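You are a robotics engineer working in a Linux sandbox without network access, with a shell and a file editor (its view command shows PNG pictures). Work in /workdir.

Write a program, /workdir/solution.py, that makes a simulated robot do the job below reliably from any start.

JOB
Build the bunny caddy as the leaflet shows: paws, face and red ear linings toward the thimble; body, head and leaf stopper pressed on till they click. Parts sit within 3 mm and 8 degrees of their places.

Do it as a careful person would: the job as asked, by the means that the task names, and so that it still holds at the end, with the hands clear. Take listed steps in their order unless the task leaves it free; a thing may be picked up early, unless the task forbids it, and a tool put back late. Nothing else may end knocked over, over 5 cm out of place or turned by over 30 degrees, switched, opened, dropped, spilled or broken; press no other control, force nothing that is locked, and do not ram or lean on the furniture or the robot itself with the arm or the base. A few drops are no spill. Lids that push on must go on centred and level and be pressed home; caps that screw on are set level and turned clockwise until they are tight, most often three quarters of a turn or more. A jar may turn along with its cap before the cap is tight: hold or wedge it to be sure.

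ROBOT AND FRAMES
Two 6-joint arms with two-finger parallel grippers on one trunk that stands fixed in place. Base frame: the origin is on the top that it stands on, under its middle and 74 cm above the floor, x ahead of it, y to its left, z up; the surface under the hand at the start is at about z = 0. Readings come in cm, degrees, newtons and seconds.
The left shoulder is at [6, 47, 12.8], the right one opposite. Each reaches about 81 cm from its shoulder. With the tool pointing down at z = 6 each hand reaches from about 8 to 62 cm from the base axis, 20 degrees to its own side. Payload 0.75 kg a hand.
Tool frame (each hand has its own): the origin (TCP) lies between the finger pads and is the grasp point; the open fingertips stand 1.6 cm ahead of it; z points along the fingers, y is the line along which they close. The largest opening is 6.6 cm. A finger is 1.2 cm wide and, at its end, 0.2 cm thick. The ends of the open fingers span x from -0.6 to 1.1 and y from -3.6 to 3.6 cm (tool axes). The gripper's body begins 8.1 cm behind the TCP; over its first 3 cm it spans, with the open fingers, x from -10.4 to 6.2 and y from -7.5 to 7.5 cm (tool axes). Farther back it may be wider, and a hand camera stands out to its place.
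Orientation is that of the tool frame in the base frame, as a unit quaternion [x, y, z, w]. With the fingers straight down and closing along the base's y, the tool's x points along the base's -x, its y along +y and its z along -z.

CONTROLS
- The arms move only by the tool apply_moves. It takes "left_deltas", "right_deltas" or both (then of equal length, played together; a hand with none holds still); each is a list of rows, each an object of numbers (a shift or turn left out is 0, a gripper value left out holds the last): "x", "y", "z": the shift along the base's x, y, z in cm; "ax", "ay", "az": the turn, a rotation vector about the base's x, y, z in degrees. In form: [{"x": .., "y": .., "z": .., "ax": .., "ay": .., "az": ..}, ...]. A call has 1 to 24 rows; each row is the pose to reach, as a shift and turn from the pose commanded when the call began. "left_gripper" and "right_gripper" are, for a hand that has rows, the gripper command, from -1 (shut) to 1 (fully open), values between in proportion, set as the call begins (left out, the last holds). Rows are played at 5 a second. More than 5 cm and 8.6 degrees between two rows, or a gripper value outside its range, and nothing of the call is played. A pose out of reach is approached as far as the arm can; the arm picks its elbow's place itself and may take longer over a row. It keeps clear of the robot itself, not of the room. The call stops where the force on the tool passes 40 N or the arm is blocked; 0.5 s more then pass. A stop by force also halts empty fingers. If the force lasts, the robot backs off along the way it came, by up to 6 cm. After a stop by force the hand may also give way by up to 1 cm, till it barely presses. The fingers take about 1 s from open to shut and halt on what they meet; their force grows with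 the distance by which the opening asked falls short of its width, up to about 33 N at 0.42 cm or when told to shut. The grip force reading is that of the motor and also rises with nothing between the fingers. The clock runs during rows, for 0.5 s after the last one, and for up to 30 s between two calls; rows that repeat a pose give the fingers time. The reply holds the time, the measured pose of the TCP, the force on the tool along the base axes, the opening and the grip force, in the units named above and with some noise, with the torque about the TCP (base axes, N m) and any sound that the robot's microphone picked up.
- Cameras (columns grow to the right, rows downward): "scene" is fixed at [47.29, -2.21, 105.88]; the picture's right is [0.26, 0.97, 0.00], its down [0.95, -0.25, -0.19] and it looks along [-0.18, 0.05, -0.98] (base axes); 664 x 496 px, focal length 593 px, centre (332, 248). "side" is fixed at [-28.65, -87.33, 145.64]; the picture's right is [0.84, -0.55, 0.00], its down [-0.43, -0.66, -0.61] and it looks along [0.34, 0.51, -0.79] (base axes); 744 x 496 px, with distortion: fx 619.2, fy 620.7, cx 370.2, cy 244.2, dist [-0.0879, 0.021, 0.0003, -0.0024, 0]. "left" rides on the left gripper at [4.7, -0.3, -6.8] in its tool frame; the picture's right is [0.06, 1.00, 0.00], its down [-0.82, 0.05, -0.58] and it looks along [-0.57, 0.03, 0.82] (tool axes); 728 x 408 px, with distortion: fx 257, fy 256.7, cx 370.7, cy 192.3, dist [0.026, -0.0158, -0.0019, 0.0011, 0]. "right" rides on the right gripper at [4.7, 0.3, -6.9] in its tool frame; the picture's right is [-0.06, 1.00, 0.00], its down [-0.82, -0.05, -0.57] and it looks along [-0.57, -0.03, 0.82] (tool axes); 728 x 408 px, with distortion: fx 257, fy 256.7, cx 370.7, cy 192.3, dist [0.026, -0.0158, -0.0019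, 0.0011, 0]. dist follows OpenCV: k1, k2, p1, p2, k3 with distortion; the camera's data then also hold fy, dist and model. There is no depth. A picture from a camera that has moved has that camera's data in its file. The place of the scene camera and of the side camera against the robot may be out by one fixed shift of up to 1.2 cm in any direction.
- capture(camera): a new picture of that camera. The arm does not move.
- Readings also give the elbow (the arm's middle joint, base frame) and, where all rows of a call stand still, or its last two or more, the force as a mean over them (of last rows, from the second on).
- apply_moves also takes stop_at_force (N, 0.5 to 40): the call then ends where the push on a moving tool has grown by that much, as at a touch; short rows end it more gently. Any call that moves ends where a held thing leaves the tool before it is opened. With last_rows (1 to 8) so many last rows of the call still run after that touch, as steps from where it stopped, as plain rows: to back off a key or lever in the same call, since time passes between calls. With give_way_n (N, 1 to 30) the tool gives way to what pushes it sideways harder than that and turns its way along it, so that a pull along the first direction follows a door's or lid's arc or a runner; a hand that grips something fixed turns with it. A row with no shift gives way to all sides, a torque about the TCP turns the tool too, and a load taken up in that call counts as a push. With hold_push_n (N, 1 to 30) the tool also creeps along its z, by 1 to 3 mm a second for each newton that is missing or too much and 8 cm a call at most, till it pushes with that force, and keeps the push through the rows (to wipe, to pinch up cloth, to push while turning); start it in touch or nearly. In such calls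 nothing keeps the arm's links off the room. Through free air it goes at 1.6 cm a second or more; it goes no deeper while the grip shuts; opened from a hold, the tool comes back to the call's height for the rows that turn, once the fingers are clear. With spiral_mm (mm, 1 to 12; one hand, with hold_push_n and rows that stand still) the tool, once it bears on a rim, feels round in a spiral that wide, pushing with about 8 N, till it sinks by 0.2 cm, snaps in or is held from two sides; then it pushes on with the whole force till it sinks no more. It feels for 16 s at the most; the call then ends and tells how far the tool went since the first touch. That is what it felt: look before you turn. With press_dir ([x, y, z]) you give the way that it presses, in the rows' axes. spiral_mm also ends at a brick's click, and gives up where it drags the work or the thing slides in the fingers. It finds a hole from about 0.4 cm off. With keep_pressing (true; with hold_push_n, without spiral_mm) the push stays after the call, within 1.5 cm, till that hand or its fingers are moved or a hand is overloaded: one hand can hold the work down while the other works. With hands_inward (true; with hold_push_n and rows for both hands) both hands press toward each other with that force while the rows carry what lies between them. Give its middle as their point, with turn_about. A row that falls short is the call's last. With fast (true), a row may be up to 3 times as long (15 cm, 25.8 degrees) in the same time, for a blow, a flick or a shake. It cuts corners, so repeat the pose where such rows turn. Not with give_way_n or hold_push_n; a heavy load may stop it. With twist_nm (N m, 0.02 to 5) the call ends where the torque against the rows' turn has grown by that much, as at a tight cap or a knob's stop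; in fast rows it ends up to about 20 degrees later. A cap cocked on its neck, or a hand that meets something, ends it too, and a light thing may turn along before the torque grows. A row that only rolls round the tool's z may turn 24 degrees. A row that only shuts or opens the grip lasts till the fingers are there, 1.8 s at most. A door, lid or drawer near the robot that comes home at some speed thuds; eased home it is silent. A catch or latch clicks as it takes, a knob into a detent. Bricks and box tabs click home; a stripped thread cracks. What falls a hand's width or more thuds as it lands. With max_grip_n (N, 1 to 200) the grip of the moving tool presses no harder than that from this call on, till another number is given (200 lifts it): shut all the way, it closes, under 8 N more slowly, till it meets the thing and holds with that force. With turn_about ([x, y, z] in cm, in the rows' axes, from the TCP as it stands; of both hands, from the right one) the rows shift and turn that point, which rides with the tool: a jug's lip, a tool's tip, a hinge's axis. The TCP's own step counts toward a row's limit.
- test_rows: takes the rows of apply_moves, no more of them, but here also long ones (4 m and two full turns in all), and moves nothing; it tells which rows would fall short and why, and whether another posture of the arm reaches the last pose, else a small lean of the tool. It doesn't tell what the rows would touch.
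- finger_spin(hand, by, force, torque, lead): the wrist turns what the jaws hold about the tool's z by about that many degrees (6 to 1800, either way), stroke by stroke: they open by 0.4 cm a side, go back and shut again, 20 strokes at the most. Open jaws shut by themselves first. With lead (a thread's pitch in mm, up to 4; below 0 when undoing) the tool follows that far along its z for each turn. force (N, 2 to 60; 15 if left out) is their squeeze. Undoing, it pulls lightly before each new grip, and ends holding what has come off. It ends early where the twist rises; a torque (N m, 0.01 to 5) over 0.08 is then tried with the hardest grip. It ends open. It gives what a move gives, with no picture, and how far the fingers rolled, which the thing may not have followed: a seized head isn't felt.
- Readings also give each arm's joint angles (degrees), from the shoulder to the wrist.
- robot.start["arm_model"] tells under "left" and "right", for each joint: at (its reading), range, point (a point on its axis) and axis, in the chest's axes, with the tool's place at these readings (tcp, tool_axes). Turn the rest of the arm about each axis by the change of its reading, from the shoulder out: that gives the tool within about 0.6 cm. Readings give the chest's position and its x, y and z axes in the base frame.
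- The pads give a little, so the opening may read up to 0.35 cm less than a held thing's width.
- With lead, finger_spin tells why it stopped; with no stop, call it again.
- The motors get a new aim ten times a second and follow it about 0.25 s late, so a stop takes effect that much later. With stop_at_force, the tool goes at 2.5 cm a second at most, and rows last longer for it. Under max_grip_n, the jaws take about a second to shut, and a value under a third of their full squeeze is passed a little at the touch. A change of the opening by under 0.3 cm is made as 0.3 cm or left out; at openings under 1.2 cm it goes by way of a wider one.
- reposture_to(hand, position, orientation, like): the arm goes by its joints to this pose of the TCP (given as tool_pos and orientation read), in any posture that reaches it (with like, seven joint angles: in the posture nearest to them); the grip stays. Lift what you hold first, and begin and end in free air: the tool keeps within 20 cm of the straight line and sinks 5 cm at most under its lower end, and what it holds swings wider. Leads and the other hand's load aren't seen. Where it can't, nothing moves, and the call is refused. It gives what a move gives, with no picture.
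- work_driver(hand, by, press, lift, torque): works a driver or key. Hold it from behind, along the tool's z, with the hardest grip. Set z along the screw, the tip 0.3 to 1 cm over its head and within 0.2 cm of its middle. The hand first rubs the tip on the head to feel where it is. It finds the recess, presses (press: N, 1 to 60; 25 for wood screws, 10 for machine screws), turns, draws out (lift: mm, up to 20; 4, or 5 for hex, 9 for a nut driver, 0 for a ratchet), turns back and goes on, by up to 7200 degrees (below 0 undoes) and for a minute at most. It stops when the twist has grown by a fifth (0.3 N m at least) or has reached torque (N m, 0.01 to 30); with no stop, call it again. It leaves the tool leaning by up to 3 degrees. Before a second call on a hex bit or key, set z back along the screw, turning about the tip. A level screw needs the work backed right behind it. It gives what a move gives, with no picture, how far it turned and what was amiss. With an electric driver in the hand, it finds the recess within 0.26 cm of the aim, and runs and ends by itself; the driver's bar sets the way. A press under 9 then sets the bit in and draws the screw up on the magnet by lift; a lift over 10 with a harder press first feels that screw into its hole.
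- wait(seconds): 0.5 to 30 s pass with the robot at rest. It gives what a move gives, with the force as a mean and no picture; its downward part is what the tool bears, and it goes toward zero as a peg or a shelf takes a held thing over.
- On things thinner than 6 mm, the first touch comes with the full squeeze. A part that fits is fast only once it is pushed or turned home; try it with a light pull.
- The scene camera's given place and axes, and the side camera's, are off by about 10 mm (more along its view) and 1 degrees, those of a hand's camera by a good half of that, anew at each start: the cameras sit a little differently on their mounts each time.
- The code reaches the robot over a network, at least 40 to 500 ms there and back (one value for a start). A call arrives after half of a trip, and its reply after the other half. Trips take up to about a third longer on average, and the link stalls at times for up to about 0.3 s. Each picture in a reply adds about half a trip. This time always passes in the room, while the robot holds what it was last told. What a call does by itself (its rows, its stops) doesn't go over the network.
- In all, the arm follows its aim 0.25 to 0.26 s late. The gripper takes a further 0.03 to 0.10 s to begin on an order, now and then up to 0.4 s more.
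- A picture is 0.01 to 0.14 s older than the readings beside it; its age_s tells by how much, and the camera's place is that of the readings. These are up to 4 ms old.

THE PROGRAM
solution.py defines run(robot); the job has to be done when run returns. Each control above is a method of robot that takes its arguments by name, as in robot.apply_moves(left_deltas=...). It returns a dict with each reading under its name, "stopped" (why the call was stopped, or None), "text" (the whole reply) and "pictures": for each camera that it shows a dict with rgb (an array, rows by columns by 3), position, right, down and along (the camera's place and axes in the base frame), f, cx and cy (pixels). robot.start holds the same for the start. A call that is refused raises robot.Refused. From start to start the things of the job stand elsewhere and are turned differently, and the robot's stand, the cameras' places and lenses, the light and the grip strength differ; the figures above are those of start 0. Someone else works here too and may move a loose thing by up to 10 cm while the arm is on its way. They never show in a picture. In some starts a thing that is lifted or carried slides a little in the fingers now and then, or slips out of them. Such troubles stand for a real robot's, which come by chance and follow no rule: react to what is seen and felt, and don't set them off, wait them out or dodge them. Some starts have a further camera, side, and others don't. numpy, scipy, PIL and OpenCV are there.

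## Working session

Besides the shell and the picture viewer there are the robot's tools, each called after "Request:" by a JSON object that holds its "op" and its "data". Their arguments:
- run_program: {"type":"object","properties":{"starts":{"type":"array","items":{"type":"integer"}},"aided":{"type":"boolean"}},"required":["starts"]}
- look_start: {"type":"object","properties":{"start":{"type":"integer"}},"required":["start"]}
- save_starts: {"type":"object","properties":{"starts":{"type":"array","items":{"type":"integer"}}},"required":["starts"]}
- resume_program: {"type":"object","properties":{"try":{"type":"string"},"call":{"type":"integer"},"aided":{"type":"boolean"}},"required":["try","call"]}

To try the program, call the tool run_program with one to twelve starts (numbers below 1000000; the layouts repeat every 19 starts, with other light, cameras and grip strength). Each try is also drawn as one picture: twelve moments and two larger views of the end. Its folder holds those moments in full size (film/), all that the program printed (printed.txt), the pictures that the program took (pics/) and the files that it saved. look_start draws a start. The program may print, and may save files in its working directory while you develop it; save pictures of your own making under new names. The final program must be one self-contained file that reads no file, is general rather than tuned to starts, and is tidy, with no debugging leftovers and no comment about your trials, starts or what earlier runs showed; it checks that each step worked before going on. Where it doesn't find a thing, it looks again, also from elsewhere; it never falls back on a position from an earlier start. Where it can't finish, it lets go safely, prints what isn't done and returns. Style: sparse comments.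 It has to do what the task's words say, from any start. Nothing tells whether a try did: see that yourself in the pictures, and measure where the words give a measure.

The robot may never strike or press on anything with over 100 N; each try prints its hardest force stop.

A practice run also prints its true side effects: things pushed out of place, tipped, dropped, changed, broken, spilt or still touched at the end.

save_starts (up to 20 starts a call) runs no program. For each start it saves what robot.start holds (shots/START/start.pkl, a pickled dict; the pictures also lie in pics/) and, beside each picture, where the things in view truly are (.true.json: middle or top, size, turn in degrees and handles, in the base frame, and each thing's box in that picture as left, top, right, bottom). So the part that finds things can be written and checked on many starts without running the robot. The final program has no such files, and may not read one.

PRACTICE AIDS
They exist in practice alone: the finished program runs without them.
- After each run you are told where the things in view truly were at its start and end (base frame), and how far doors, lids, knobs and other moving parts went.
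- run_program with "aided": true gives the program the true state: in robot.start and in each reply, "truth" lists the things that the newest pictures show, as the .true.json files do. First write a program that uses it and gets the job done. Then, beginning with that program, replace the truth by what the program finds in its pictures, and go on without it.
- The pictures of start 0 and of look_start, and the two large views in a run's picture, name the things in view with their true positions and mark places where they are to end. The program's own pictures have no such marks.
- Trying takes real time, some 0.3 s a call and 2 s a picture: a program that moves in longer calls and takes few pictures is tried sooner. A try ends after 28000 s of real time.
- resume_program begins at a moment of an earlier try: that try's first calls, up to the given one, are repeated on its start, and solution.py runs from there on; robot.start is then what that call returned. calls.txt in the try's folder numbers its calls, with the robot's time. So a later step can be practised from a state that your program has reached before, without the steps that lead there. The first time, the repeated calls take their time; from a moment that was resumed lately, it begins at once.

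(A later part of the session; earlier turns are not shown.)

```bash
cd /workdir && cat rig.py calib.py
```

```text
from arm import *


# ---------------------------------------------------------------- moving and looking

ROUGH, SNUG, FINE = (np.array([a, a, b, c, c, c]) for a, b, c in ((0.15, 0.2, 1.5), (0.08, 0.08, 1.2), (0.035, 0.15, 0.8)))


class Rig:
    """Both arms and their cameras among the things on the table."""

    def __init__(self, robot):
        self.robot = robot
        self.arms = [Arm(robot.start, name) for name in ('left', 'right')]
        self.random = np.random.default_rng(0)
        self.things = []
        self.fixtures = [(POLE, np.eye(4))] + [(PEDESTAL, pose(arm.chain.shoulder * [1, 1, 0])) for arm in self.arms]
        self.unknown = []
        self.heard = []

    def other(self, arm):
        return self.arms[1 - self.arms.index(arm)]

    def tools(self):
        return {arm: arm.tool() for arm in self.arms}

    def solids(self, without=()):
        tools = self.tools()
        return [(t.shape, t.placed(tools)) for t in self.things if t.pose is not None and t not in without]

    def clearance(self, arm, q, gap=None, without=(), alone=False, load=None):
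        """The least gap between the arm at each q and everything else, apart from the things in without."""
        centres, radii, own = arm.spheres(q, arm.gap if gap is None else gap)
        if load is not None:
            beads, sizes = load.shape.beads
            centres = np.concatenate([at(arm.tool(q) @ load.pose, beads), centres], -2)
            radii = np.r_[sizes, radii]
        room = self.solids((*without, arm.load)) + self.unknown + self.fixtures
        least = np.minimum(gaps(room, centres, radii), centres[..., 2] - radii).min(-1)
        least = np.minimum(least, own + 1.5)
        if not alone:
            least = np.minimum(least, self.apart(centres, radii, self.other(arm)))
        return np.where(arm.chain.room(q) > 0, least, -9)

    @staticmethod
    def apart(centres, radii, other, q=None):
        theirs, sizes, _ = other.spheres(other.q if q is None else q, other.gap)
        theirs, sizes = theirs[1::2], sizes[1::2] + 0.5
        squares = (centres ** 2).sum(-1)[..., None] + (theirs ** 2).sum(-1) - 2 * centres @ theirs.T
        return ((np.sqrt(np.maximum(squares, 0)) - sizes).min(-1) - radii).min(-1) - 1

    def take(self, reply):
        for arm in self.arms:
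            arm.read(reply)
        self.heard += [reply['heard']] if reply.get('heard') else []
        return reply

    def play(self, arm, path, gap=None, **options):
        """Commands these joint vectors in turn; tells why the move stopped, if it did."""
        if gap is not None:
            options[arm.name + '_gripper'] = float(np.clip(2 * gap / WIDEST - 1, -1, 1))
        for i in range(0, len(path), 20):
            origin, piece = arm.chain.tool(arm.command), np.asarray(path[i:i + 20])
            rows = [dict(zip(('x', 'y', 'z', 'ax', 'ay', 'az'), offset(T, origin).tolist()))
                    for T in arm.chain.tool(piece)]
            reply = self.take(self.robot.apply_moves(**{arm.name + '_deltas': rows}, **options))
            arm.command = piece[-1]
            if reply['stopped'] or 'commanded pose is now' in reply['text']:
                arm.command = arm.q
                return reply['stopped'] or 'fell short'
        return None

    def drive(self, arm, path, gap=None, **options):
        stopped = self.play(arm, path, gap, **options)
        if stopped:
            raise Trouble(f'the {arm.name} arm was stopped: {stopped}')

    def glide(self, arm, knots, gap=None):
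        """Moves through the joint vectors knots, easing in and out."""
        knots = np.array([arm.command, *knots])
        s = np.linspace(0, len(knots) - 1, 20 * len(knots))
        fine = np.stack([np.interp(s, np.arange(len(knots)), joint) for joint in knots.T], 1)
        T = arm.chain.tool(fine)
        turned = norm(turn_of(T[1:, :3, :3] @ np.swapaxes(T[:-1, :3, :3], 1, 2)))
        rows = np.maximum.reduce([norm(np.diff(T[:, :3, 3], axis=0)) / 4.4, turned / 7.6,
                                  np.abs(np.diff(fine, axis=0)).max(1) / 10])
        way = np.r_[0, np.cumsum(rows + 1e-9)]
        n = int(np.ceil(way[-1])) + 2
        speed = np.minimum(np.minimum(np.arange(n) + 1, np.arange(n, 0, -1)), 3)
        marks = np.cumsum(speed) / speed.sum() * way[-1]
        path = np.stack([np.interp(marks, way, joint) for joint in fine.T], 1)
        self.drive(arm, [*path, path[-1]], gap)
        arm.anchor(np.sign(path[-1] - path[-3]) * (np.abs(path[-1] - path[-3]) > 0.6))

    def slide(self, arm, T, step=0.6, **options):
        """Moves the tool straight to T, leading each joint by its lag."""
        here = arm.tool()
        way = offset(T, here)
        n = int(max(norm(way[:3]) / step, norm(way[3:]) / 4)) + 1
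        path = arm.joints(np.array([nudged(here, way * k / n) for k in range(n + 1)]))
        rate = np.diff(path, axis=0)
        if arm.chain.room(path).min() < -2 or np.abs(rate).max() > 15:
            raise Trouble(f'the {arm.name} arm cannot reach there')
        ways = np.sign(rate) * (np.abs(rate) * n > STIR)
        path = path[1:] + np.where(ways, ways * arm.lag, np.clip(arm.command - arm.q, -arm.lag, arm.lag))
        self.drive(arm, [*path, path[-1], path[-1]], **options)
        return ways[-1]

    def servo(self, arm, T, tolerance, point=(0, 0, 0), rounds=6):
        """Brings that point of the tool to its place at T through free air; tells the error left, in tolerances."""
        far = offset(T, arm.tool())
        if norm(far[:3]) > 0.7 or norm(far[3:]) > 2.5:
            arm.anchor(self.slide(arm, T))
        for left in range(rounds, -1, -1):
            here, before = arm.tool(), arm.q
            error = np.r_[at(T, point) - at(here, point), offset(T, here)[3:]]
            step = arm.trim(error, at(here, point), tolerance)
            if np.abs(error / tolerance).max() < 1 or not left or not step.any():
                return np.abs(error / tolerance).max()
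            ways = np.sign(step)
            turning = ways * (arm.command - before) < -0.5 * arm.lag
            self.drive(arm, [np.where(ways, before + 0.9 * step + ways * arm.lag, arm.command)] * 3)
            short = ways * (0.9 * step - arm.q + before)
            arm.lag = np.clip(arm.lag + 0.3 * short * turning, 0.5 * LAG, 1.6 * LAG)
            arm.anchor(ways)

    def sink(self, arm, T, floor, force):
        """Lowers the tool along the upright through T till it is at floor above T, bears that force or hears a sound.

        Tells the height above T that it got to.
        """
        def height():
            return arm.tool()[2, 3] - T[2, 3]

        aim, heard = height(), len(self.heard)
        rate = arm.joints(shifted(T, UP * (aim - 0.5))) - arm.joints(shifted(T, UP * aim))
        lead = np.where(np.abs(rate) > 2 * STIR, np.sign(rate) * arm.lag, np.clip(arm.command - arm.q, -arm.lag, arm.lag))
        while height() > floor and height() - aim < 0.4 + 0.12 * force and len(self.heard) == heard:
            step = 0.5 if height() > floor + 1.2 else 0.25
            path = arm.joints(shifted(T, UP * (aim - step * np.array([[0.5], [1], [1], [1]])))) + lead
            aim -= step
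            self.drive(arm, path)
            if arm.force[2] > force + 3 and height() - aim > 0.2:
                break
        return height()

    def relax(self, arm, gap=None, rows=1, **options):
        """Commands the pose that the arm has got to, so that it neither creeps nor presses."""
        return self.play(arm, [arm.q] * rows, gap, **options)

    def route(self, arm, goal):
        """Joint vectors that lead clear of everything to goal, or None."""
        start = arm.q
        ends = self.clearance(arm, np.array([start, goal]), load=arm.load)
        tips = arm.tool(np.array([start, goal]))[:, :3, 3]

        def free(a, b):
            q = a + (b - a) * np.linspace(0, 1, 3 + int(np.abs(b - a).max() / 2.5))[:, None]
            away = norm(arm.tool(q)[:, None, :3, 3] - tips)
            need = np.minimum(1.5, (ends - 0.15 + 0.15 * away).min(1))
            return (self.clearance(arm, q, load=arm.load) >= need).all()

        if free(start, goal):
            return [goal]
        raised = [arm.joints(shifted(arm.tool(q), UP * h + 0.5 * h * unit(arm.chain.shoulder - arm.tool(q)[:3, 3])))
                  for h in (5, 10, 16) for q in (start, goal)]
        share = self.random.uniform(0, 1, (150, 1))
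        vias = np.vstack([*raised, arm.home, start + (goal - start) * share
                          + self.random.normal([0, -12, -8, 0, 0, 0], [15, 15, 18, 25, 25, 25], (150, 6))])
        vias = vias[self.clearance(arm, vias, load=arm.load) >= 1.5]

        def length(a, b):
            return norm((a - b) * [1, 1, 1, 0.4, 0.4, 0.2])

        vias = vias[np.argsort(length(vias, start) + length(vias, goal))][:70]
        leaving, arriving = [], []
        for via in vias:
            out, back = free(start, via), free(via, goal)
            if out and back:
                return [via, goal]
            if out:
                for second in arriving[:3]:
                    if free(via, second):
                        return [via, second, goal]
                leaving.append(via)
            if back:
                for first in leaving[:3]:
                    if free(first, via):
                        return [first, via, goal]
                arriving.append(via)
        return None

    def travel(self, arm, goal, gap=None):
        knots = self.route(arm, goal)
        if knots is None:
            raise Trouble(f'no free way for the {arm.name} arm')
        self.glide(arm, knots, gap)

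    def park(self, arm):
        if np.abs(arm.q - arm.home).max() > 3:
            self.travel(arm, arm.home)

    def capture(self, arm, calibrated=True):
        picture = self.robot.capture(camera=arm.name)['pictures'][arm.name]
        T = arm.tool() @ arm.mount
        if arm.gains is None:
            arm.gains = white_balance(View(picture, T))
        robot = self.fixtures + self.other(arm).bulk() + (arm.bulk() if calibrated else [])
        view = View(picture, T, arm.gains, self.tools(), robot)
        view.q = arm.q
        if not calibrated:
            view.block_dark()
        return view

    def viewpoints(self, arm, targets, distances, elevations, off_axis=(42, 56), n=9000):
        """Random joint vectors from which the camera sees one of the targets past its fingers."""
        def between(span):
            return self.random.uniform(*span, n)

        sight = leaning(between((-180, 180)), 90 - between(elevations), between((-180, 180)))
        R = sight @ rx(between((-12, 12))) @ ry(between(off_axis))
        targets = np.reshape(targets, (-1, 3))
        eyes = targets[self.random.integers(len(targets), size=n)] - sight[:, :, 2] * between(distances)[:, None]
        q = arm.joints(pose(eyes - R @ arm.mount[:3, 3], R))
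        q = q[(arm.chain.room(q) > 3) & (np.abs(q[:, 3]) < 120) & (eyes[:, 0] < 62)][:1000]
        return q[self.clearance(arm, q) >= 1.5]

    def go_to_one(self, arm, choices):
        """Travels to the first of these joint vectors that has a free way."""
        for q in choices[:6]:
            knots = self.route(arm, q)
            if knots is not None:
                self.glide(arm, knots)
                return True
        return False

    def watch(self, arm, point, size, earlier=(), hidden=(), distances=(11, 19), elevations=(25, 88)):
        """A close view of what lies round point, from where it adds most to the views from the earlier eyes."""
        q = self.viewpoints(arm, point, distances, elevations, off_axis=(3, 58))[:400]
        if not len(q):
            return None
        eyes = (arm.tool(q) @ arm.mount)[:, :3, 3]
        probes = point + size * unit(grid((-1, 0, 1), (-1, 0, 1), (-0.3, 0.5)))
        framed, distance = in_sight(arm, q, probes)
        solids = self.solids(hidden) + self.fixtures + self.other(arm).bulk()
        clear = np.array([cast_all(solids, p, unit(eyes - p))[0] for p in probes]).T > distance
        seen = (framed & clear).mean(1)

        def information(eye):
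            u = unit(eye - point)
            return (np.eye(3) - u[..., None] * u[..., None, :]) * (15 / norm(eye - point))[..., None, None] ** 2

        total = 0.15 * np.eye(3) + sum(map(information, earlier)) + information(eyes) * seen[:, None, None] ** 3
        doubt = np.log(np.linalg.det(total[:, :2, :2]) * np.linalg.det(total))
        order = np.argsort(0.12 * effort(arm, q) - doubt)
        if self.go_to_one(arm, q[order[seen[order] > 0.4]]):
            self.relax(arm)
            return self.capture(arm)
        return None


def effort(arm, q):
    """Roughly the seconds that a move to q takes."""
    return np.abs((q - arm.q) * [1, 1, 1, 0.7, 0.7, 0.6]).max(-1) / 30


def in_sight(arm, q, X):
    """Which points the camera at each q has in the free part of its picture, and their distances."""
    T = arm.tool(q)
    rays = at(inv(T), X) - arm.mount[:3, 3]
    C = rays @ arm.mount[:3, :3]
    framed = (np.abs(C[..., 0]) < 1.3 * C[..., 2]) & (np.abs(C[..., 1]) < 0.68 * C[..., 2])
    beyond = -rays[..., 0] > 0.72 * rays[..., 2]
    between = np.abs(rays[..., 1]) < 0.045 * arm.gap * rays[..., 2]
    return framed & (beyond | between), norm(rays)
from rig import *


# ---------------------------------------------------------------- calibration

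LOOSE = np.array([3, 3, 3, 20, 20, 20])
FLAT = np.array([1, 1, 0.002, 0.01, 0.01, 5])
STILL = (1e-4, 1e-4)


def best_match(shape, poses, shifts, views, others=(), blur=0.25):
    scores = match(shape, poses, shifts, views, others, blur)
    i, j = np.unravel_index(scores.argmax(), scores.shape)
    return shifted(poses[i], shifts[j])


def spot_base(view):
    """A first guess at the base from its mint top, front and back either way."""
    xs, ys = np.arange(5, 55, 0.5), np.arange(-35, 35, 0.5)
    X = grid(xs, ys, [DECK])
    mint = (likeness(view.colours(view.pixels(X)), MINT) > 0.3) & view.shows(X)
    mint = cv2.morphologyEx(mint.reshape(len(xs), -1).astype('u1'), cv2.MORPH_OPEN, np.ones((5, 5), 'u1'))
    count, labels, stats, _ = cv2.connectedComponentsWithStats(mint)
    if count < 2 or stats[1:, 4].max() < 400:
        return []
    centre, (w, h), turned = cv2.minAreaRect(X[labels.ravel() == 1 + stats[1:, 4].argmax(), :2].astype('f4'))
    return [pose([*centre, 0], rz(turned + (0 if w > h else 90) + flip)) for flip in (0, 180)]


def sight_base(view, guess):
    """The base's pose as this view alone has it, and the fit's score."""
    poses = [shifted(guess @ pose(R=rz(a)), UP * z) for a in np.arange(-9, 10, 4.5) for z in (-2, 0, 2)]
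    steps = np.arange(-5, 5.1, 0.7)
    base = Thing('base', BASE, best_match(BASE, poses, grid(steps, steps, [0]), [view], blur=0.7))
    fit = Fit({base: LOOSE}, [view], reaches=(12, 9, 6, 4, 3, 2, 2), sway=STILL)
    return base.pose, fit.score[base] * (fit.count[base] > 60)


class Calibration:
    """Finds each arm's faults, and the base's place, from how the base looks to the hand cameras."""

    NOISE = np.repeat([0.03, 0.12], 3)

    def __init__(self, rig):
        self.rig, self.base, self.sightings, self.views = rig, None, [], []
        self.information = np.diag(np.r_[1 / DOUBT, 1 / DOUBT, 0.01, 0.01, 0.01] ** 2)
        self.misfit = np.zeros(0)

    def rows(self, arm, q):
        J = np.zeros((6, 2 * len(DOUBT) + 3))
        first = self.rig.arms.index(arm) * len(DOUBT)
        J[:, first:first + len(DOUBT)] = arm.sensitivity(q, self.base[:3, 3])
        J[[0, 1, 5], [-3, -2, -1]] = -1
        return J / self.NOISE[:, None]

    def solve(self):
        arms = self.rig.arms
        stiffness = np.r_[1 / DOUBT, 1 / DOUBT, 0.01, 0.01, 0.01] ** 2
        for width in (300, 100, 30, 10, 6, 6, 6):
            H, g = np.diag(stiffness), -stiffness * np.r_[arms[0].fault, arms[1].fault, 0, 0, 0]
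            misfit = []
            for arm, q, seen in self.sightings:
                J, r = self.rows(arm, q), offset(self.base, arm.tool(q) @ arm.mount @ seen) / self.NOISE
                w = 1 / (1 + (r @ r) / width ** 2)
                H += w * J.T @ J
                g += w * J.T @ r
                misfit.append(norm(r))
            step = np.linalg.solve(H, g)
            for arm, change in zip(arms, np.split(step[:-3], 2)):
                arm.correct(arm.fault + change)
            self.base = nudged(self.base, np.r_[step[-3:-1], 0, 0, 0, step[-1]])
        self.information, self.misfit = H, np.array(misfit)

    def find_base(self, arm):
        for target in ((30, 0, 0), (30, 12, 0), (30, -12, 0), (20, 0, 0), (40, 0, 0)):
            q = self.rig.viewpoints(arm, target, (30, 36), (55, 85), off_axis=(50, 56))
            if self.rig.go_to_one(arm, q[np.argsort(effort(arm, q))]):
                view = self.rig.capture(arm, calibrated=False)
                T, score = max((sight_base(view, guess) for guess in spot_base(view)), key=lambda found: found[1],
                               default=(None, 0))
                if score > 0.35:
                    self.base = pose(T[:3, 3] * [1, 1, 0], rz(azimuth(T[:3, 0])))
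                    self.sightings.append((arm, view.q, inv(view.pose) @ T))
                    return
        raise Trouble('the caddy base was not found')

    def add_view(self, arm):
        """Takes the view of the base that tells the most for the least travel."""
        outline = at(self.base, [(*p, DECK) for p in rounded(23, 15, 3, 3)] + [(0, 0, DECK)])
        q = self.rig.viewpoints(arm, at(self.base, [0, 0, DECK]), (17, 30), (40, 88), off_axis=(5, 58))
        q = q[in_sight(arm, q, outline)[0].mean(1) > 0.75][:120]
        spread = np.linalg.inv(self.information)
        gain = np.array([np.linalg.slogdet(np.eye(6) + J @ spread @ J.T)[1] for J in (self.rows(arm, a) for a in q)])
        if not self.rig.go_to_one(arm, q[np.argsort(0.4 * effort(arm, q) - gain)]):
            return
        view = self.rig.capture(arm, calibrated=False)
        T, score = sight_base(view, self.base)
        if score > 0.35:
            self.sightings.append((arm, view.q, inv(view.pose) @ T))
            self.views.append((arm, view))
            self.solve()

    def good(self, arm):
        return sum(a is arm and misfit < 5 for (a, _, _), misfit in zip(self.sightings, self.misfit))

    def run(self):
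        for arm in self.rig.arms:
            self.rig.park(arm)
        self.find_base(self.rig.arms[0])
        for arm in self.rig.arms:
            for _ in range(12):
                self.add_view(arm)
                if self.good(arm) >= 7:
                    break
            self.rig.park(arm)
        if min(map(self.good, self.rig.arms)) < 6:
            raise Trouble('the views of the base do not agree')
        for arm, view in self.views:
            view.pose = view.reckoned = arm.tool(view.q) @ arm.mount
        return self.base, [view for _, view in self.views]
```

```bash
cd /workdir && cat find.py grip.py
```

```text
from calib import *


# ---------------------------------------------------------------- finding things

class Mosaic:
    """What several views show above a patch of the table."""

    STEP = 0.5

    def __init__(self, views, solids=(), low=(-6, -66), high=(68, 66)):
        self.views, self.solids, self.low = views, solids, np.array(low, float)
        self.xs, self.ys = (np.arange(a, b, self.STEP) for a, b in zip(low, high))
        self.layers = {}

    def layer(self, z):
        """For each view: the cells it shows at height z, their pixels, colours and weights."""
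        if z not in self.layers:
            X = grid(self.xs, self.ys, [z])
            self.layers[z] = []
            for view in self.views:
                cells = np.flatnonzero(norm(X - view.eye) < min(55, 3 * view.eye[2]))
                cells = cells[view.shows(X[cells])]
                rays = X[cells] - view.eye
                cells = cells[cast_all(self.solids, view.eye, unit(rays))[0] > norm(rays) - 2]
                uv = view.pixels(X[cells])
                self.layers[z].append((view, cells, X[cells], view.colours(uv), 25 / np.maximum(norm(X[cells] - view.eye), 20)))
        return self.layers[z]

    def mean(self, z, judge):
        total, weight = np.zeros((2, len(self.xs) * len(self.ys)))
        for view, cells, X, F, w in self.layer(z):
            total[cells] += w * judge(view, X, F)
            weight[cells] += w
        return (total / (weight + 0.4)).reshape(len(self.xs), -1)

    def votes(self, paint, z):
        return self.mean(z, lambda view, X, F: likeness(F, paint))

    def ball_votes(self, radius, z):
        def ringed(view, X, F):
            score = np.zeros(len(X))
            cream = likeness(F, CREAM) > 0.3
            X = X[cream, None]
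            u = unit(np.cross(X - view.eye, view.pose[:3, 1] + 0.01))
            v = unit(np.cross(X - view.eye, u))
            a = 2 * np.pi * spaced(12, 1)[:, None]
            ring = u * np.cos(a) + v * np.sin(a)
            A, B = (view.colours(view.pixels(X + r * ring)) for r in (radius - 0.4, radius + 0.5))
            edge = np.clip((contrast(A, B) - 0.03) / 0.12, 0, 1) * likeness(A, CREAM)
            score[cream] = np.sqrt(edge * np.roll(edge, 6, 1)).mean(1)
            return score

        return self.mean(z, ringed)

    def peaks(self, layers, size, least, most):
        blob = np.max([gaussian_filter(votes, 0.35 * size / self.STEP) - 0.7 * gaussian_filter(votes, 1.6 * size / self.STEP)
                       for votes in layers], 0)
        i, j = np.nonzero((blob == maximum_filter(blob, 7)) & (blob > least))
        order = np.argsort(-blob[i, j])[:most]
        return np.c_[self.xs[i], self.ys[j]][order]

    def plan(self, probes, yaws, z):
        """The score and pose at which probes (paint, weight, points) agree best with the table, best first."""
        maps = [self.votes(paint, z).astype('f4') for paint, _, _ in probes]
        best, turned = np.full(maps[0].shape, -9.0), np.zeros(maps[0].shape)
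        for yaw in yaws:
            score = 0
            for votes, (_, weight, points) in zip(maps, probes):
                cells = np.rint(np.array(points) @ rz(yaw)[:2, :2].T / self.STEP).astype(int) + 55
                kernel = np.zeros((111, 111), 'f4')
                np.add.at(kernel, tuple(cells.T), weight / len(cells))
                score = score + cv2.filter2D(votes, -1, kernel, borderType=cv2.BORDER_CONSTANT)
            turned, best = np.where(score > best, yaw, turned), np.maximum(score, best)
        i, j = np.nonzero(best == maximum_filter(best, 31))
        return [pose([self.xs[i[k]], self.ys[j[k]], 0], rz(turned[i[k], j[k]])) for k in np.argsort(-best[i, j])]


def frame(w, h, n=9):
    s = np.linspace(-0.5, 0.5, n)
    return np.vstack([grid(s * w, [-h / 2, h / 2]), grid([-w / 2, w / 2], s * h)])


BASE_PLAN = [(MINT, 1, frame(19, 11)), (MINT, -1, frame(23.5, 15)), (MINT, -0.3, [CARROT_HOLE, THIMBLE_PEG, BODY_PEG])]
BOARD_PLAN = [(FELT, 1, frame(21.5, 19.5)), (FELT, -1, frame(25, 23)), (FELT, -0.5, frame(11, 1.5) + [0, 7]),
              (BROWN, 0.5, frame(11, 1.5) + [0, 7])]
LEAFLET_PLAN = [(WHITE, 1, grid(np.arange(-20, 21, 2), [0.7, 1.5])), (WHITE, -1, grid(np.arange(-20, 21, 2), [-0.7, -2])),
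                (WHITE, -0.3, grid([-22, 22], [0.7, 1.5]))]


def nearest_views(views, point, solids, most):
    def shows(view):
        rays = point + grid(*[(-0.7, 0.7)] * 3) - view.eye
        return (view.shows(rays + view.eye) & (cast_all(solids, view.eye, unit(rays))[0] > norm(rays) - 2.5)).mean() > 0.6

    return sorted(filter(shows, views), key=lambda view: norm(view.eye - point))[:most]


def fit_flat(thing, guesses, views, others=()):
    """Puts a thing that lies flat at the best of the guesses, refined; tells the score."""
    found = []
    for thing.pose in guesses:
        seen = sorted(views, key=lambda view: -view.shows(at(thing.pose, thing.shape.cloud)).mean()
                      / norm(view.eye - at(thing.pose, thing.shape.middle)))[:5]
        score = Fit({thing: FLAT}, seen, others, (10, 7, 4, 3, 2), STILL).score[thing]
        found.append((score, thing.pose))
    score, thing.pose = max(found, key=lambda pair: pair[0])
    return score


HEAD_MARKS = np.array([(-SLOT_X, 0, 2.33), (SLOT_X, 0, 2.33), (-0.98, -2.33, 0.78), (0.98, -2.33, 0.78), (0, 0, -2.2),
                       (0, -2.75, 0)])


def head_turns(centre, views, solids, rotations):
    """The rotations, best first, by how well the head's slots, eyes, hole and nose then match the views."""
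    out = HEAD_MARKS @ np.swapaxes(rotations, 1, 2)
    score = np.zeros(len(rotations))
    for view in views:
        X = centre + out
        plain = np.median(view.colours(view.pixels(centre + grid(*[(-1.2, 0, 1.2)] * 3)))[:, 0])
        F = view.colours(view.pixels(X))
        there = np.clip((plain - F[..., 0] - 0.25) / 0.45, 0, 1)
        there[:, -1] = np.clip((F[:, -1, 1] - 0.14) / 0.1, 0, 1)
        facing = np.clip((unit(out) * unit(view.eye - X)).sum(-1) * 3 - 0.3, 0, 1)
        score += ((there - 0.35) * facing * view.shows(X) * (X[..., 2] > 0.6)) @ [1.5, 1.5, 1, 1, 1.5, 1]
    return rotations[np.argsort(-score)]


def identify(part, xy, views, others, levels):
    """Puts the part in the pose near xy that fits the views best; tells the score."""
    solids = [(thing.shape, thing.pose) for thing in others]
    seen = nearest_views(views, np.r_[xy, levels[-1] + 1.5], solids, 4)
    if not seen:
        return 0
    poses = np.array([part.resting(xy, R) for R in part.rests])
    steps = np.arange(-1.6, 1.7, 0.4)
    shifts = grid(steps, steps, levels)
    scores = match(part.shape, poses, shifts, seen[:3], solids)
    merit, found = scores.max(1), [(0, None)]
    for _ in range(4):
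        i = merit.argmax()
        if merit[i] < max(0.6 * scores.max(), 0.04):
            break
        part.pose = shifted(poses[i], shifts[scores[i].argmax()])
        found.append((settle_pose(part, seen, others), part.pose))
        merit[angle(poses[:, :3, 2], poses[i, :3, 2]) < 40] = 0
    score, part.pose = max(found, key=lambda pair: pair[0])
    return score


def settle_pose(part, views, others):
    """Refines a part's pose, trying the ways it may be turned in itself; tells the score."""
    def refined(T, reaches, give=LOOSE):
        part.pose = T
        return Fit({part: give}, views, others, reaches, STILL).score[part], part.pose

    solids = [(thing.shape, thing.pose) for thing in others]
    found = [refined(part.pose, (8, 6, 4, 3, 2))]
    T = part.pose
    if part.shape is HEAD:
        centre = at(T, part.blob)
        for rotations in (rz(np.arange(0, 360, 3)), Rotation.random(20000, random_state=0).as_matrix()):
            R = head_turns(centre, views, solids, rotations)[0]
            found.append(refined(pose(centre - R @ part.blob, R), (4, 3, 2)))
    elif part.shape is BODY:
        rolled = [T @ pose(R=rz(a)) for a in range(0, 360, 10)]
        found.append(refined(best_match(BODY, rolled, np.zeros((1, 3)), views, solids, 0.15), (5, 4, 3, 2)))
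    score, T = max(found, key=lambda pair: pair[0])
    plumb = UP * np.sign(T[2, 2])
    if angle(T[:3, 2], plumb) < 20:
        R, middle = swing(T[:3, 2], plumb) @ T[:3, :3], at(T, part.shape.middle)
        level = refined(pose(middle - R @ part.shape.middle, R), (4, 3, 2), np.array([3, 3, 3, 0.1, 0.1, 20]))
        if level[0] > score - 0.05:
            score, T = level
    part.pose = T
    return score


def candidates(part, mosaic):
    if part.shape is HEAD:
        return mosaic.peaks([mosaic.ball_votes(2.6, z) for z in (2.3, 3.1)], 1.2, 0.04, 10)
    layers = [mosaic.votes(part.paint, z) ** 2 for z in (1.2, 2.3, 3.1, 4.5)]
    return mosaic.peaks(layers, part.shape.half.min() + 0.5, 0.02, 6)


def height_at(solids, xy):
    depth = cast_all(solids, np.r_[xy, 50], -UP[None])[0][0]
    return max(0, 50 - depth)


def search(part, mosaic, others):
    """Puts the part where the mosaic's views show it best; tells the score."""
    solids = [(thing.shape, thing.pose) for thing in others]
    found = []
    for xy in candidates(part, mosaic):
        if any(isinstance(t, Part) and t.shape.distance(at(inv(t.pose), np.c_[[xy] * 3, (1.5, 3, 5)])).min() < -0.2
               for t in others):
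            continue
        ground = [(t.shape, t.pose) for t in others if not isinstance(t, Part) and t.shape is not LEAFLET]
        levels = np.unique([round(height_at(ground, xy + d), 1) for d in grid(*[(-1.5, 0, 1.5)] * 2)])
        found.append((identify(part, xy, mosaic.views, others, levels[levels < 2.6] if levels[0] < 2.6 else [DECK]), part.pose))
        if found[-1][0] > 0.7:
            break
    score, part.pose = max(found, key=lambda pair: pair[0], default=(0, None))
    return score


class Scout:
    """Finds the things on the table, and finds them again when they are not where they were."""

    CLUTTER = (Shape(Hull(grid([-10, 70], [-70, 70], [0, 8.5]))), np.eye(4))
    BEYOND = (Shape(Hull([(x, y, z) for x, z in ((43, 0), (57, 29), (80, 0), (80, 29)) for y in (-35, 35)])), np.eye(4))

    def __init__(self, rig):
        self.rig, self.views = rig, []
        self.base, self.leaflet = Thing('base', BASE), Thing('leaflet', LEAFLET)
        self.boards = [Thing('bunny board', BUNNY_BOARD), Thing('notions board', NOTIONS_BOARD)]
        self.parts = kit(self.base)
        rig.things = [self.base, self.leaflet, *self.boards, *self.parts]
        cells = grid(np.arange(0, 61, 3), np.arange(-57, 58, 3), [2])
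        self.cells = cells[gaps(rig.fixtures, cells, 0) > 1]

    def others(self, *things):
        return [t for t in self.rig.things if t.pose is not None and t not in things]

    def covered(self, view):
        distance = norm(self.cells - view.eye)
        return view.shows(self.cells) & (distance < min(42, 2 * view.eye[2]))

    def sweep(self, arm, views, weight, count):
        """Adds up to count views of the cells that weigh most and have been seen least."""
        rig, cells = self.rig, self.cells
        rig.park(rig.other(arm))
        for _ in range(count):
            want = weight * 0.35 ** sum(map(self.covered, views)) * (cells[:, 1] * arm.chain.side > -8)
            if want.sum() < 0.04 * weight.sum():
                break
            targets = cells[rig.random.choice(len(cells), 200, p=want / want.sum())]
            q = rig.viewpoints(arm, targets, (22, 36), (45, 88), off_axis=(35, 58))[:300]
            framed, distance = in_sight(arm, q, cells)
            eyes = (arm.tool(q) @ arm.mount)[:, :3, 3]
            framed &= distance < np.minimum(42, 2 * eyes[:, 2:])
            best = np.argsort(-(framed @ want))[:20]
            value = np.array([(framed[k] & (cast_all(rig.fixtures + arm.bulk(q[k])[1:], eyes[k], unit(cells - eyes[k]))[0]
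                                            > distance[k])) @ want for k in best])
            if len(best) and rig.go_to_one(arm, q[best[np.argsort(0.03 * effort(arm, q[best]) - value / (value.max() + 1e-9))]]):
                views.append(rig.capture(arm))

    def spot_furniture(self):
        mosaic = Mosaic(self.views)
        if self.leaflet.pose is None:
            if fit_flat(self.leaflet, mosaic.plan(LEAFLET_PLAN, np.arange(-110, -69, 2), 0)[:2], self.views) < 0.3:
                self.leaflet.pose = None
        if any(board.pose is None for board in self.boards):
            guesses = mosaic.plan(BOARD_PLAN, np.arange(0, 360, 4), BOARD_TOP)[:3]
            for board in self.boards:
                if fit_flat(board, guesses, self.views, self.others(*self.boards)) < 0.4:
                    board.pose = None

    def spot_parts(self, parts, views):
        mosaic = Mosaic(views, [(t.shape, t.pose) for t in self.others() if t is self.leaflet])
        rack = self.boards[0].pose
        for part in sorted(parts, key=lambda part: part.shape in (HEAD, THIMBLE)):
            if part.shape is EAR and rack is not None and views is self.views:
                part.pose = rack @ pose([3.5 * np.sign(part.seat[0, 3]), 7, BOARD_TOP])
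            elif search(part, mosaic, self.others(part)) < 0.45:
                part.pose = None

    def survey(self):
        rig = self.rig
        rig.unknown = [self.CLUTTER, self.BEYOND]
        self.base.pose, self.views = Calibration(rig).run()
        for count in (7, 3, 3, 3):
            for arm in rig.arms:
                self.sweep(arm, self.views, np.ones(len(self.cells)), count)
            self.spot_furniture()
            self.spot_parts([part for part in self.parts if part.pose is None], self.views)
            if all(thing.pose is not None for thing in rig.things):
                break
        rig.unknown = [self.BEYOND] * (self.leaflet.pose is None)

    def forget(self, part):
        part.last = at(part.placed(self.rig.tools()), part.shape.middle)
        if part.holder:
            part.holder.load = None
        part.pose = part.holder = None

    def find(self, part):
        """Looks for a lost part, first near where it was last."""
        rig, views = self.rig, []
        for arm in rig.arms:
            rig.park(arm)
        rig.unknown.append(self.CLUTTER)
        away = norm(self.cells[:, :2] - part.last[:2]) if part.last is not None else 0 * self.cells[:, 0]
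        for reach, count in ((10, 3), (22, 3), (200, 7), (200, 4)):
            weight = np.exp(-(away / reach) ** 2)
            for arm in sorted(rig.arms, key=lambda arm: -arm.chain.side * (weight @ self.cells[:, 1]))[:1 + (reach > 10)]:
                self.sweep(arm, views, weight, count)
            self.spot_parts([part], views)
            if part.pose is not None:
                break
        rig.unknown.remove(self.CLUTTER)
        if part.pose is None:
            raise Trouble(f'the {part.name} was not found')

    def spots(self, part):
        """Bare places on the table with room round them, the best first."""
        xy = grid(np.arange(14, 46, 2.0), np.arange(-40, 41, 2.0))
        solids = self.rig.solids((part,)) + self.rig.fixtures
        room = gaps(solids, np.c_[xy, np.full(len(xy), 0.4)], 0, within=9)
        score = room - 0.08 * np.abs(xy[:, 1]) - 0.05 * np.abs(xy[:, 0] - 26)
        for _ in range(4):
            best = score.argmax()
            if room[best] > part.shape.radius + 1:
                yield xy[best]
            score[norm(xy - xy[best]) < 12] = -99
from find import *


# ---------------------------------------------------------------- choosing a grip

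STANDOFF, LIFT, PAD_X, TIGHT = 4.0, 3.0, 0.25, 0.7


def levelled(T):
    """T turned about its own axis so that its y lies level."""
    return T @ pose(R=rz(azimuth(T[2, :3])))


def spun_like(T, other):
    """T turned about its own axis to match other as nearly as it can."""
    return pose(T[:3, 3], swing(other[:3, 2], T[:3, 2]) @ other[:3, :3])


class Grips:
    """Tool poses in a part's frame. Rows are kinds of grip; columns are turns that look alike on a round part."""

    def __init__(self, rig, part):
        self.rig, self.part = rig, part
        shape, holds = part.shape, range(len(part.holds))
        turns = (0, 180) if shape is EAR else np.arange(0, 360, 10 if shape is BODY else 15)
        if shape is HEAD:
            kinds = grid(holds, [0.4], np.arange(0, 151, 12), np.arange(0, 360, 30))
        else:
            kinds = grid(holds, (0.4, 0.8, 1.1, 1.35), np.arange(0, 151, 4 if shape is EAR else 7.5), (0, 180))
        kinds = np.c_[np.array(part.holds)[kinds[:, 0].astype(int)], kinds[:, 1:]]
        if shape in (THIMBLE, SPOOL, STOPPER):
            kinds = np.vstack([kinds, grid([shape.half[2]], [shape.high[2]], (0.8, 1.1), [90], (90, -90))])
        columns = 1 if part.faced else len(turns)
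        height, width, depth, tilt, roll = np.repeat(kinds, len(turns), 0).T
        poses = (pose(UP * height[:, None], leaning(np.tile(turns, len(kinds)), tilt, roll))
                 @ pose(-PAD_X * X_AXIS - UP * depth[:, None]))
        fits = np.ones(len(poses), bool)
        for more, back, least in ((0.3, 0, -0.05), (TIGHT, 1.5, 0.05), (TIGHT, 3, 0.05)):
            centres = at(poses, hand_centres(width + more) - UP * back)
            fits &= gaps([(shape, np.eye(4))], centres, HAND[:, 3]).min(1) > least
        cost = 0.4 * depth + 1.0 * (np.abs(roll) == 90) * (shape is not HEAD)
        if shape is BODY:
            knobs = [(Shape(*shape.pieces[1:]), np.eye(4))]
            cost += 5 * np.maximum(0.1 - gaps(knobs, at(poses, hand_centres(width - 0.25)), HAND[:, 3]).min(1), 0)
        self.poses, self.fits = poses.reshape(-1, columns, 4, 4), fits.reshape(-1, columns)
        self.height, self.width, self.cost = height[::columns], width[::columns], cost[::columns]

    def rate(self, arm, T, kinds=True, seating=False):
        """How well each kind of grip suits the arm with the part at T, and the grip's best turn."""
        part = self.part
        tools = (T if part.faced else levelled(T)) @ self.poses
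        tilt = angle(tools[..., :3, 2], -UP)
        valid = self.fits & np.reshape(kinds, (-1, 1)) & (tilt < min(100, 56 + 6 * T[2, 3]))
        valid &= np.abs(tools[..., 2, 1]) < 0.45
        rise = LIFT + part.depth * seating
        ways = np.stack([tools[valid], tools[valid] @ pose(-UP * STANDOFF), shifted(tools[valid], UP * rise)], 1)
        q = arm.joints(ways)
        room = arm.chain.room(q).min(1)
        free = (room > 2) & (np.abs(q - q[:, :1]).max((1, 2)) < 50)
        clear, gap = np.full(len(q), 9.0), self.width[np.nonzero(valid)[0]] + TIGHT
        for k in range(3):
            clear[free] = np.minimum(clear[free], self.rig.clearance(arm, q[free, k], gap[free], (part,), alone=True))
            free &= clear > 0.05
        score = np.full(valid.shape, -np.inf)
        score[valid] = np.where(free, 2.5 * np.minimum(clear - 0.5, 0) + np.minimum(room / 25 - 1, 0), -np.inf)
        score -= (tilt / (50 if seating else 70)) ** 2 + 2 * np.abs(tools[..., 2, 1]) + self.cost[:, None]
        best, rows = score.argmax(1), np.arange(len(score))
        return score[rows, best], tools[rows, best]


class Move:
    """One carry by an arm: the tool's poses at its two ends, and how good it is."""

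    def __init__(self, arm, here, there, seating):
        total = here[0] + there[0]
        self.kind = total.argmax()
        self.arm, self.score, self.seating = arm, total[self.kind], seating
        self.pick, self.place = here[1][self.kind], there[1][self.kind]


def stable(part):
    """The ways in which a part may be put down."""
    upright = rests(0, rolls=range(0, 360, 45) if part.faced else (0,))
    if part.shape is HEAD:
        return upright + rests(60, rolls=(0, 180), step=60)
    lying = {BODY: rests(101.5, rolls=(-38, -142), step=45), THIMBLE: rests(95, step=30), SPOOL: rests(90, step=30),
             CUSHION: rests(90, step=30), CARROT: rests(85, step=30), STOPPER: rests(85, step=30)}.get(part.shape, [])
    return lying if part.shape in (CARROT, STOPPER, EAR) else upright + lying


def plan(grips, lying, spots):
    """The next carry: to the seat if one grip serves well, else to a resting place from which one does."""
    part, arms = grips.part, grips.rig.arms
    here = [grips.rate(arm, lying) for arm in arms]
    seat = [grips.rate(arm, part.goal, seating=True) for arm in arms]

    def link(a, b, seating=False):
        return max((Move(*ends, seating) for ends in zip(arms, a, b)), key=lambda move: move.score)

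    best = link(here, seat, True)
    best_score, stops = best.score, []
    for xy in spots:
        if best_score > -4.5:
            break
        for R in stable(part):
            stops.append([grips.rate(arm, part.resting(xy, R)) for arm in arms])
            first = link(here, stops[-1])
            score = 0.4 * first.score + link(stops[-1], seat).score - 1
            if score > best_score:
                best, best_score = first, score
    if best_score == -np.inf:
        onward = [link(stop, seat).score for stop in stops]
        for stop in stops:
            first = link(here, stop)
            if first.score > -np.inf:
                score = first.score + max(link(stop, second).score + rest for second, rest in zip(stops, onward))
                if score > best_score:
                    best, best_score = first, score
    if best_score == -np.inf:
        raise Trouble(f'no grip found for the {part.name}')
    return best
```

```bash
cd /workdir && cat show.py off.py dev.py b build.sh; ls runs/015_start1 runs/015_start1/film
```

```text
# show.py run first last [radius] : overlay final (or next-picture) beliefs on pictures
from off import *
job,d=offline(sys.argv[1]); L=d['log']; a,b=int(sys.argv[2]),int(sys.argv[3]); name=sys.argv[4]; r=float(sys.argv[5]); size=int(sys.argv[6]) if len(sys.argv)>6 else 450
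L=L[a:b or None]; nxt=d['log'][b]['things'] if b and b<len(d['log']) else d['things']; ims=[]
for l in L:
    v=view_of(job.rig,l); set_things(job,nxt if len(sys.argv)<=7 else l['things']); p=[t for t in job.rig.things if t.name==name][0]
    so=[(t.shape,t.placed(v.tools)) for t in job.rig.things if t.pose is not None]
    ims.append(crop(v,so,at(p.placed(v.tools),p.shape.middle*.6),r,size))
mosaic(ims,min(len(ims),1800//size),'view/a.png')
from dev import *
from devrun import *
import find
TN={'body':'bunny body','collar':'bunny collar','head':'bunny head','thimble':'thimble','spool':'wooden spool','pincushion':'pincushion','carrot':'carrot needle tube','leaf stopper':'leaf stopper','left ear':'wooden ear','right ear':'wooden ear','base':'caddy base'}
def offline(run):
    d=pickle.load(open(f'runs/{run}/log.pkl','rb')); job=Job(type('F',(),{'start':d['start']}))
    for a,f,g in zip(job.rig.arms,d['fault'],d['gains']): a.correct(f); a.gains=g
    return job,d
def set_things(job,th):
    for a in job.rig.arms: a.load=None
    for t in job.rig.things:
        t.pose,h=th[t.name]; t.holder=h and job.rig.arms[h=='right']
        if h: t.holder.load=t
# offline helpers
from calib import *
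import pickle, json, time, glob, sys
from mosaic import mosaic
np.set_printoptions(precision=2,suppress=True,linewidth=200)
def load(run):
    d=pickle.load(open(f'runs/{run}/log.pkl','rb'))
    rig=Rig(type('F',(),{'start':d['start']}))
    for a,f,g in zip(rig.arms,d['fault'],d['gains']): a.correct(f); a.gains=g
    return rig,d
def view_of(rig,l,calibrated=True):
    for a,q,g in zip(rig.arms,l['q'],l['gap']): a.q=q; a.gap=g
    rig.robot=type('R',(),{'capture':lambda s,camera:{'pictures':{camera:l['pic']}}})()
    v=rig.capture(rig.arms[l['cam']=='right'],calibrated); v.rgb=l['pic']['rgb']; return v
def draw(v,solids,scale=1,box=None,mask=False,rot=True):
    im=v.rgb.copy()
    if mask: im[...,2]=np.where(cv2.resize(v.blocked,im.shape[1::-1],interpolation=0)<900,160,im[...,2])
    x0,y0,x1,y1=box if box is not None else (0,0,im.shape[1],im.shape[0])
    im=np.pad(im,((900,900),(900,900),(0,0)))[y0+900:y1+900,x0+900:x1+900]
    im=cv2.resize(im,None,fx=scale,fy=scale,interpolation=cv2.INTER_CUBIC)
    for k,(sh,T) in enumerate(solids):
        for p in (Edges(v,sh,T,solids[:k]+solids[k+1:]).pixels-[x0,y0]+0.5)*scale-0.5: cv2.circle(im,tuple(int(round(a*16)) for a in p),8,(255,255,0),-1,cv2.LINE_AA,4)
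    return im[::-1,::-1] if rot else im
def crop(v,solids,c,r,size=400):
    p=np.clip(v.pixels(c),0,728).astype(int); r=int(min(400,r*257/max(1,(c-v.eye)@v.pose[:3,2])))+2
    return cv2.resize(draw(v,solids,size/2/r,(p[0]-r,p[1]-r,p[0]+r,p[1]+r)),(size,size))
def truth(d,name,k=-1):
    for l in d['log'][::k]:
        t=[t for t in l['truth'] if t['name']==name]
        if t: return t
def to_mine(d):
    t=truth(d,'caddy base')[0]; return d['base']@inv(pose([*t['centre'][:2],0],rz(t['yaw'])))
def ortho(views,T,xs,ys):
    X=at(T,grid(xs,ys,[0])); A=[]
    for v in views:
        uv=v.pixels(X).astype('f4').reshape(len(xs),len(ys),2); c=cv2.remap(v.rgb,uv,None,cv2.INTER_LINEAR).astype('f4')
        c[~(v.shows(X)&(norm(X-v.eye)<45)).reshape(len(xs),len(ys))]=np.nan; A.append(c)
    return np.nan_to_num(np.nanmedian(A,0)).astype('u1')
def refit(G,build,par,free,rounds=(6,4,3,2,2),give=(1,1,1,5,5,5),wprior=2.):
    "G: list of [views,T,others]"
    p0=np.array([par[k] for k in free]); q=p0.copy(); mk=lambda q: build({**par,**dict(zip(free,q))}); ng=len(G); N=6*ng+len(q)
    for R in rounds:
        sh=mk(q); S=[]; data=[]
        for j in range(len(q)):
            for h in(2e-4,-2e-4):
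                qq=q.copy(); qq[j]+=h; s2=mk(qq)
                if len(s2.lines(np.ones(3)*19)[0])==len(sh.lines(np.ones(3)*19)[0]): break
            S.append((s2,h))
        for g,(vs,T,oth) in enumerate(G):
            for v in vs:
                E=Edges(v,sh,T,oth)
                if len(E.points)<5: continue
                d,w=E.seek(v,R); X=E.points; e=at(inv(T),v.eye); P0=sh.lines(e)[0]
                gw=np.stack([((v.pixels(X+1e-3*a)-E.pixels)*E.normal).sum(1)/1e-3 for a in np.eye(3)],1)
                J=np.c_[gw,np.radians(np.cross(X-T[:3,3],gw)),np.array([np.nan_to_num((((s2.lines(e)[0]-P0)[E.index]@T[:3,:3].T)*gw).sum(1)/h) for s2,h in S]).reshape(-1,len(X)).T]
                data.append((J,d,w*np.minimum(1,15/E.depth),np.r_[6*g:6*g+6,6*ng:N]))
        x=np.zeros(N)
        for it in range(5):
            dg=np.r_[np.tile(1/np.array(give)**2,ng),np.full(len(q),wprior**2)]; H=np.diag(dg); b=dg*np.r_[np.zeros(6*ng),p0-q]; sc=tot=0
            for J,d,w,ii in data:
                r=d-J@x[ii]; ww=w/(1+(r/max(0.7,R/(2+it)))**2)**2; H[np.ix_(ii,ii)]+=J.T@(J*ww[:,None]); b[ii]+=J.T@(ww*d); sc+=(w*np.exp(-r*r/2)).sum(); tot+=w.sum()
            x=np.linalg.solve(H,b)
        for g in range(ng): G[g][1]=nudged(G[g][1],x[6*g:6*g+6])
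        q=q+x[6*ng:]
    sd=np.sqrt(np.diag(np.linalg.inv(H)))[6*ng:]
    print(round(sc/tot,2),', '.join(f'{k}={a:.2f}({b:.2f})' for k,a,b in zip(free,q,sd)))
    return {**par,**dict(zip(free,map(float,q)))}
./build.sh geo.py kin.py parts.py vision.py arm.py rig.py calib.py find.py grip.py job.py "$@"
#!/bin/bash
# usage: build.sh a.py b.py ... -> solution.py
python3 - "$@" <<'PY'
import sys,re,os
mods=[os.path.splitext(f)[0] for f in os.listdir('.') if f.endswith('.py')]
out=[]
for f in sys.argv[1:]:
    s=open(f).read()
    s=re.sub(r'^from (%s) import .*\n'%'|'.join(mods),'',s,flags=re.M)
    out.append(s.strip('\n'))
open('solution.py','w').write('\n\n\n'.join(out)+'\n')
PY
python3 -c "import ast;ast.parse(open('solution.py').read())"
runs/015_start1:
calls.txt
ck.pkl
dev.txt
film
film.png
log.pkl
pics
printed.txt
solution.py

runs/015_start1/film:
00_165s.png
01_189s.png
02_223s.png
03_250s.png
04_294s.png
05_327s.png
06_387s.png
07_430s.png
08_506s.png
09_562s.png
10_658s.png
11_729s.png
```

```bash
cd /workdir && export OMP_NUM_THREADS=1 && python show.py 015_start1 26 31 "right ear" 5 400 && cp view/a.png view/e1.png && python show.py 015_start1 22 26 "head" 5 440 && cp view/a.png view/e2.png; ls -la view/e1.png view/e2.png
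```

```text
-rw-r--r-- 1 agent agent 868162 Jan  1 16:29 view/e1.png
-rw-r--r-- 1 agent agent 606797 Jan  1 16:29 view/e2.png
```

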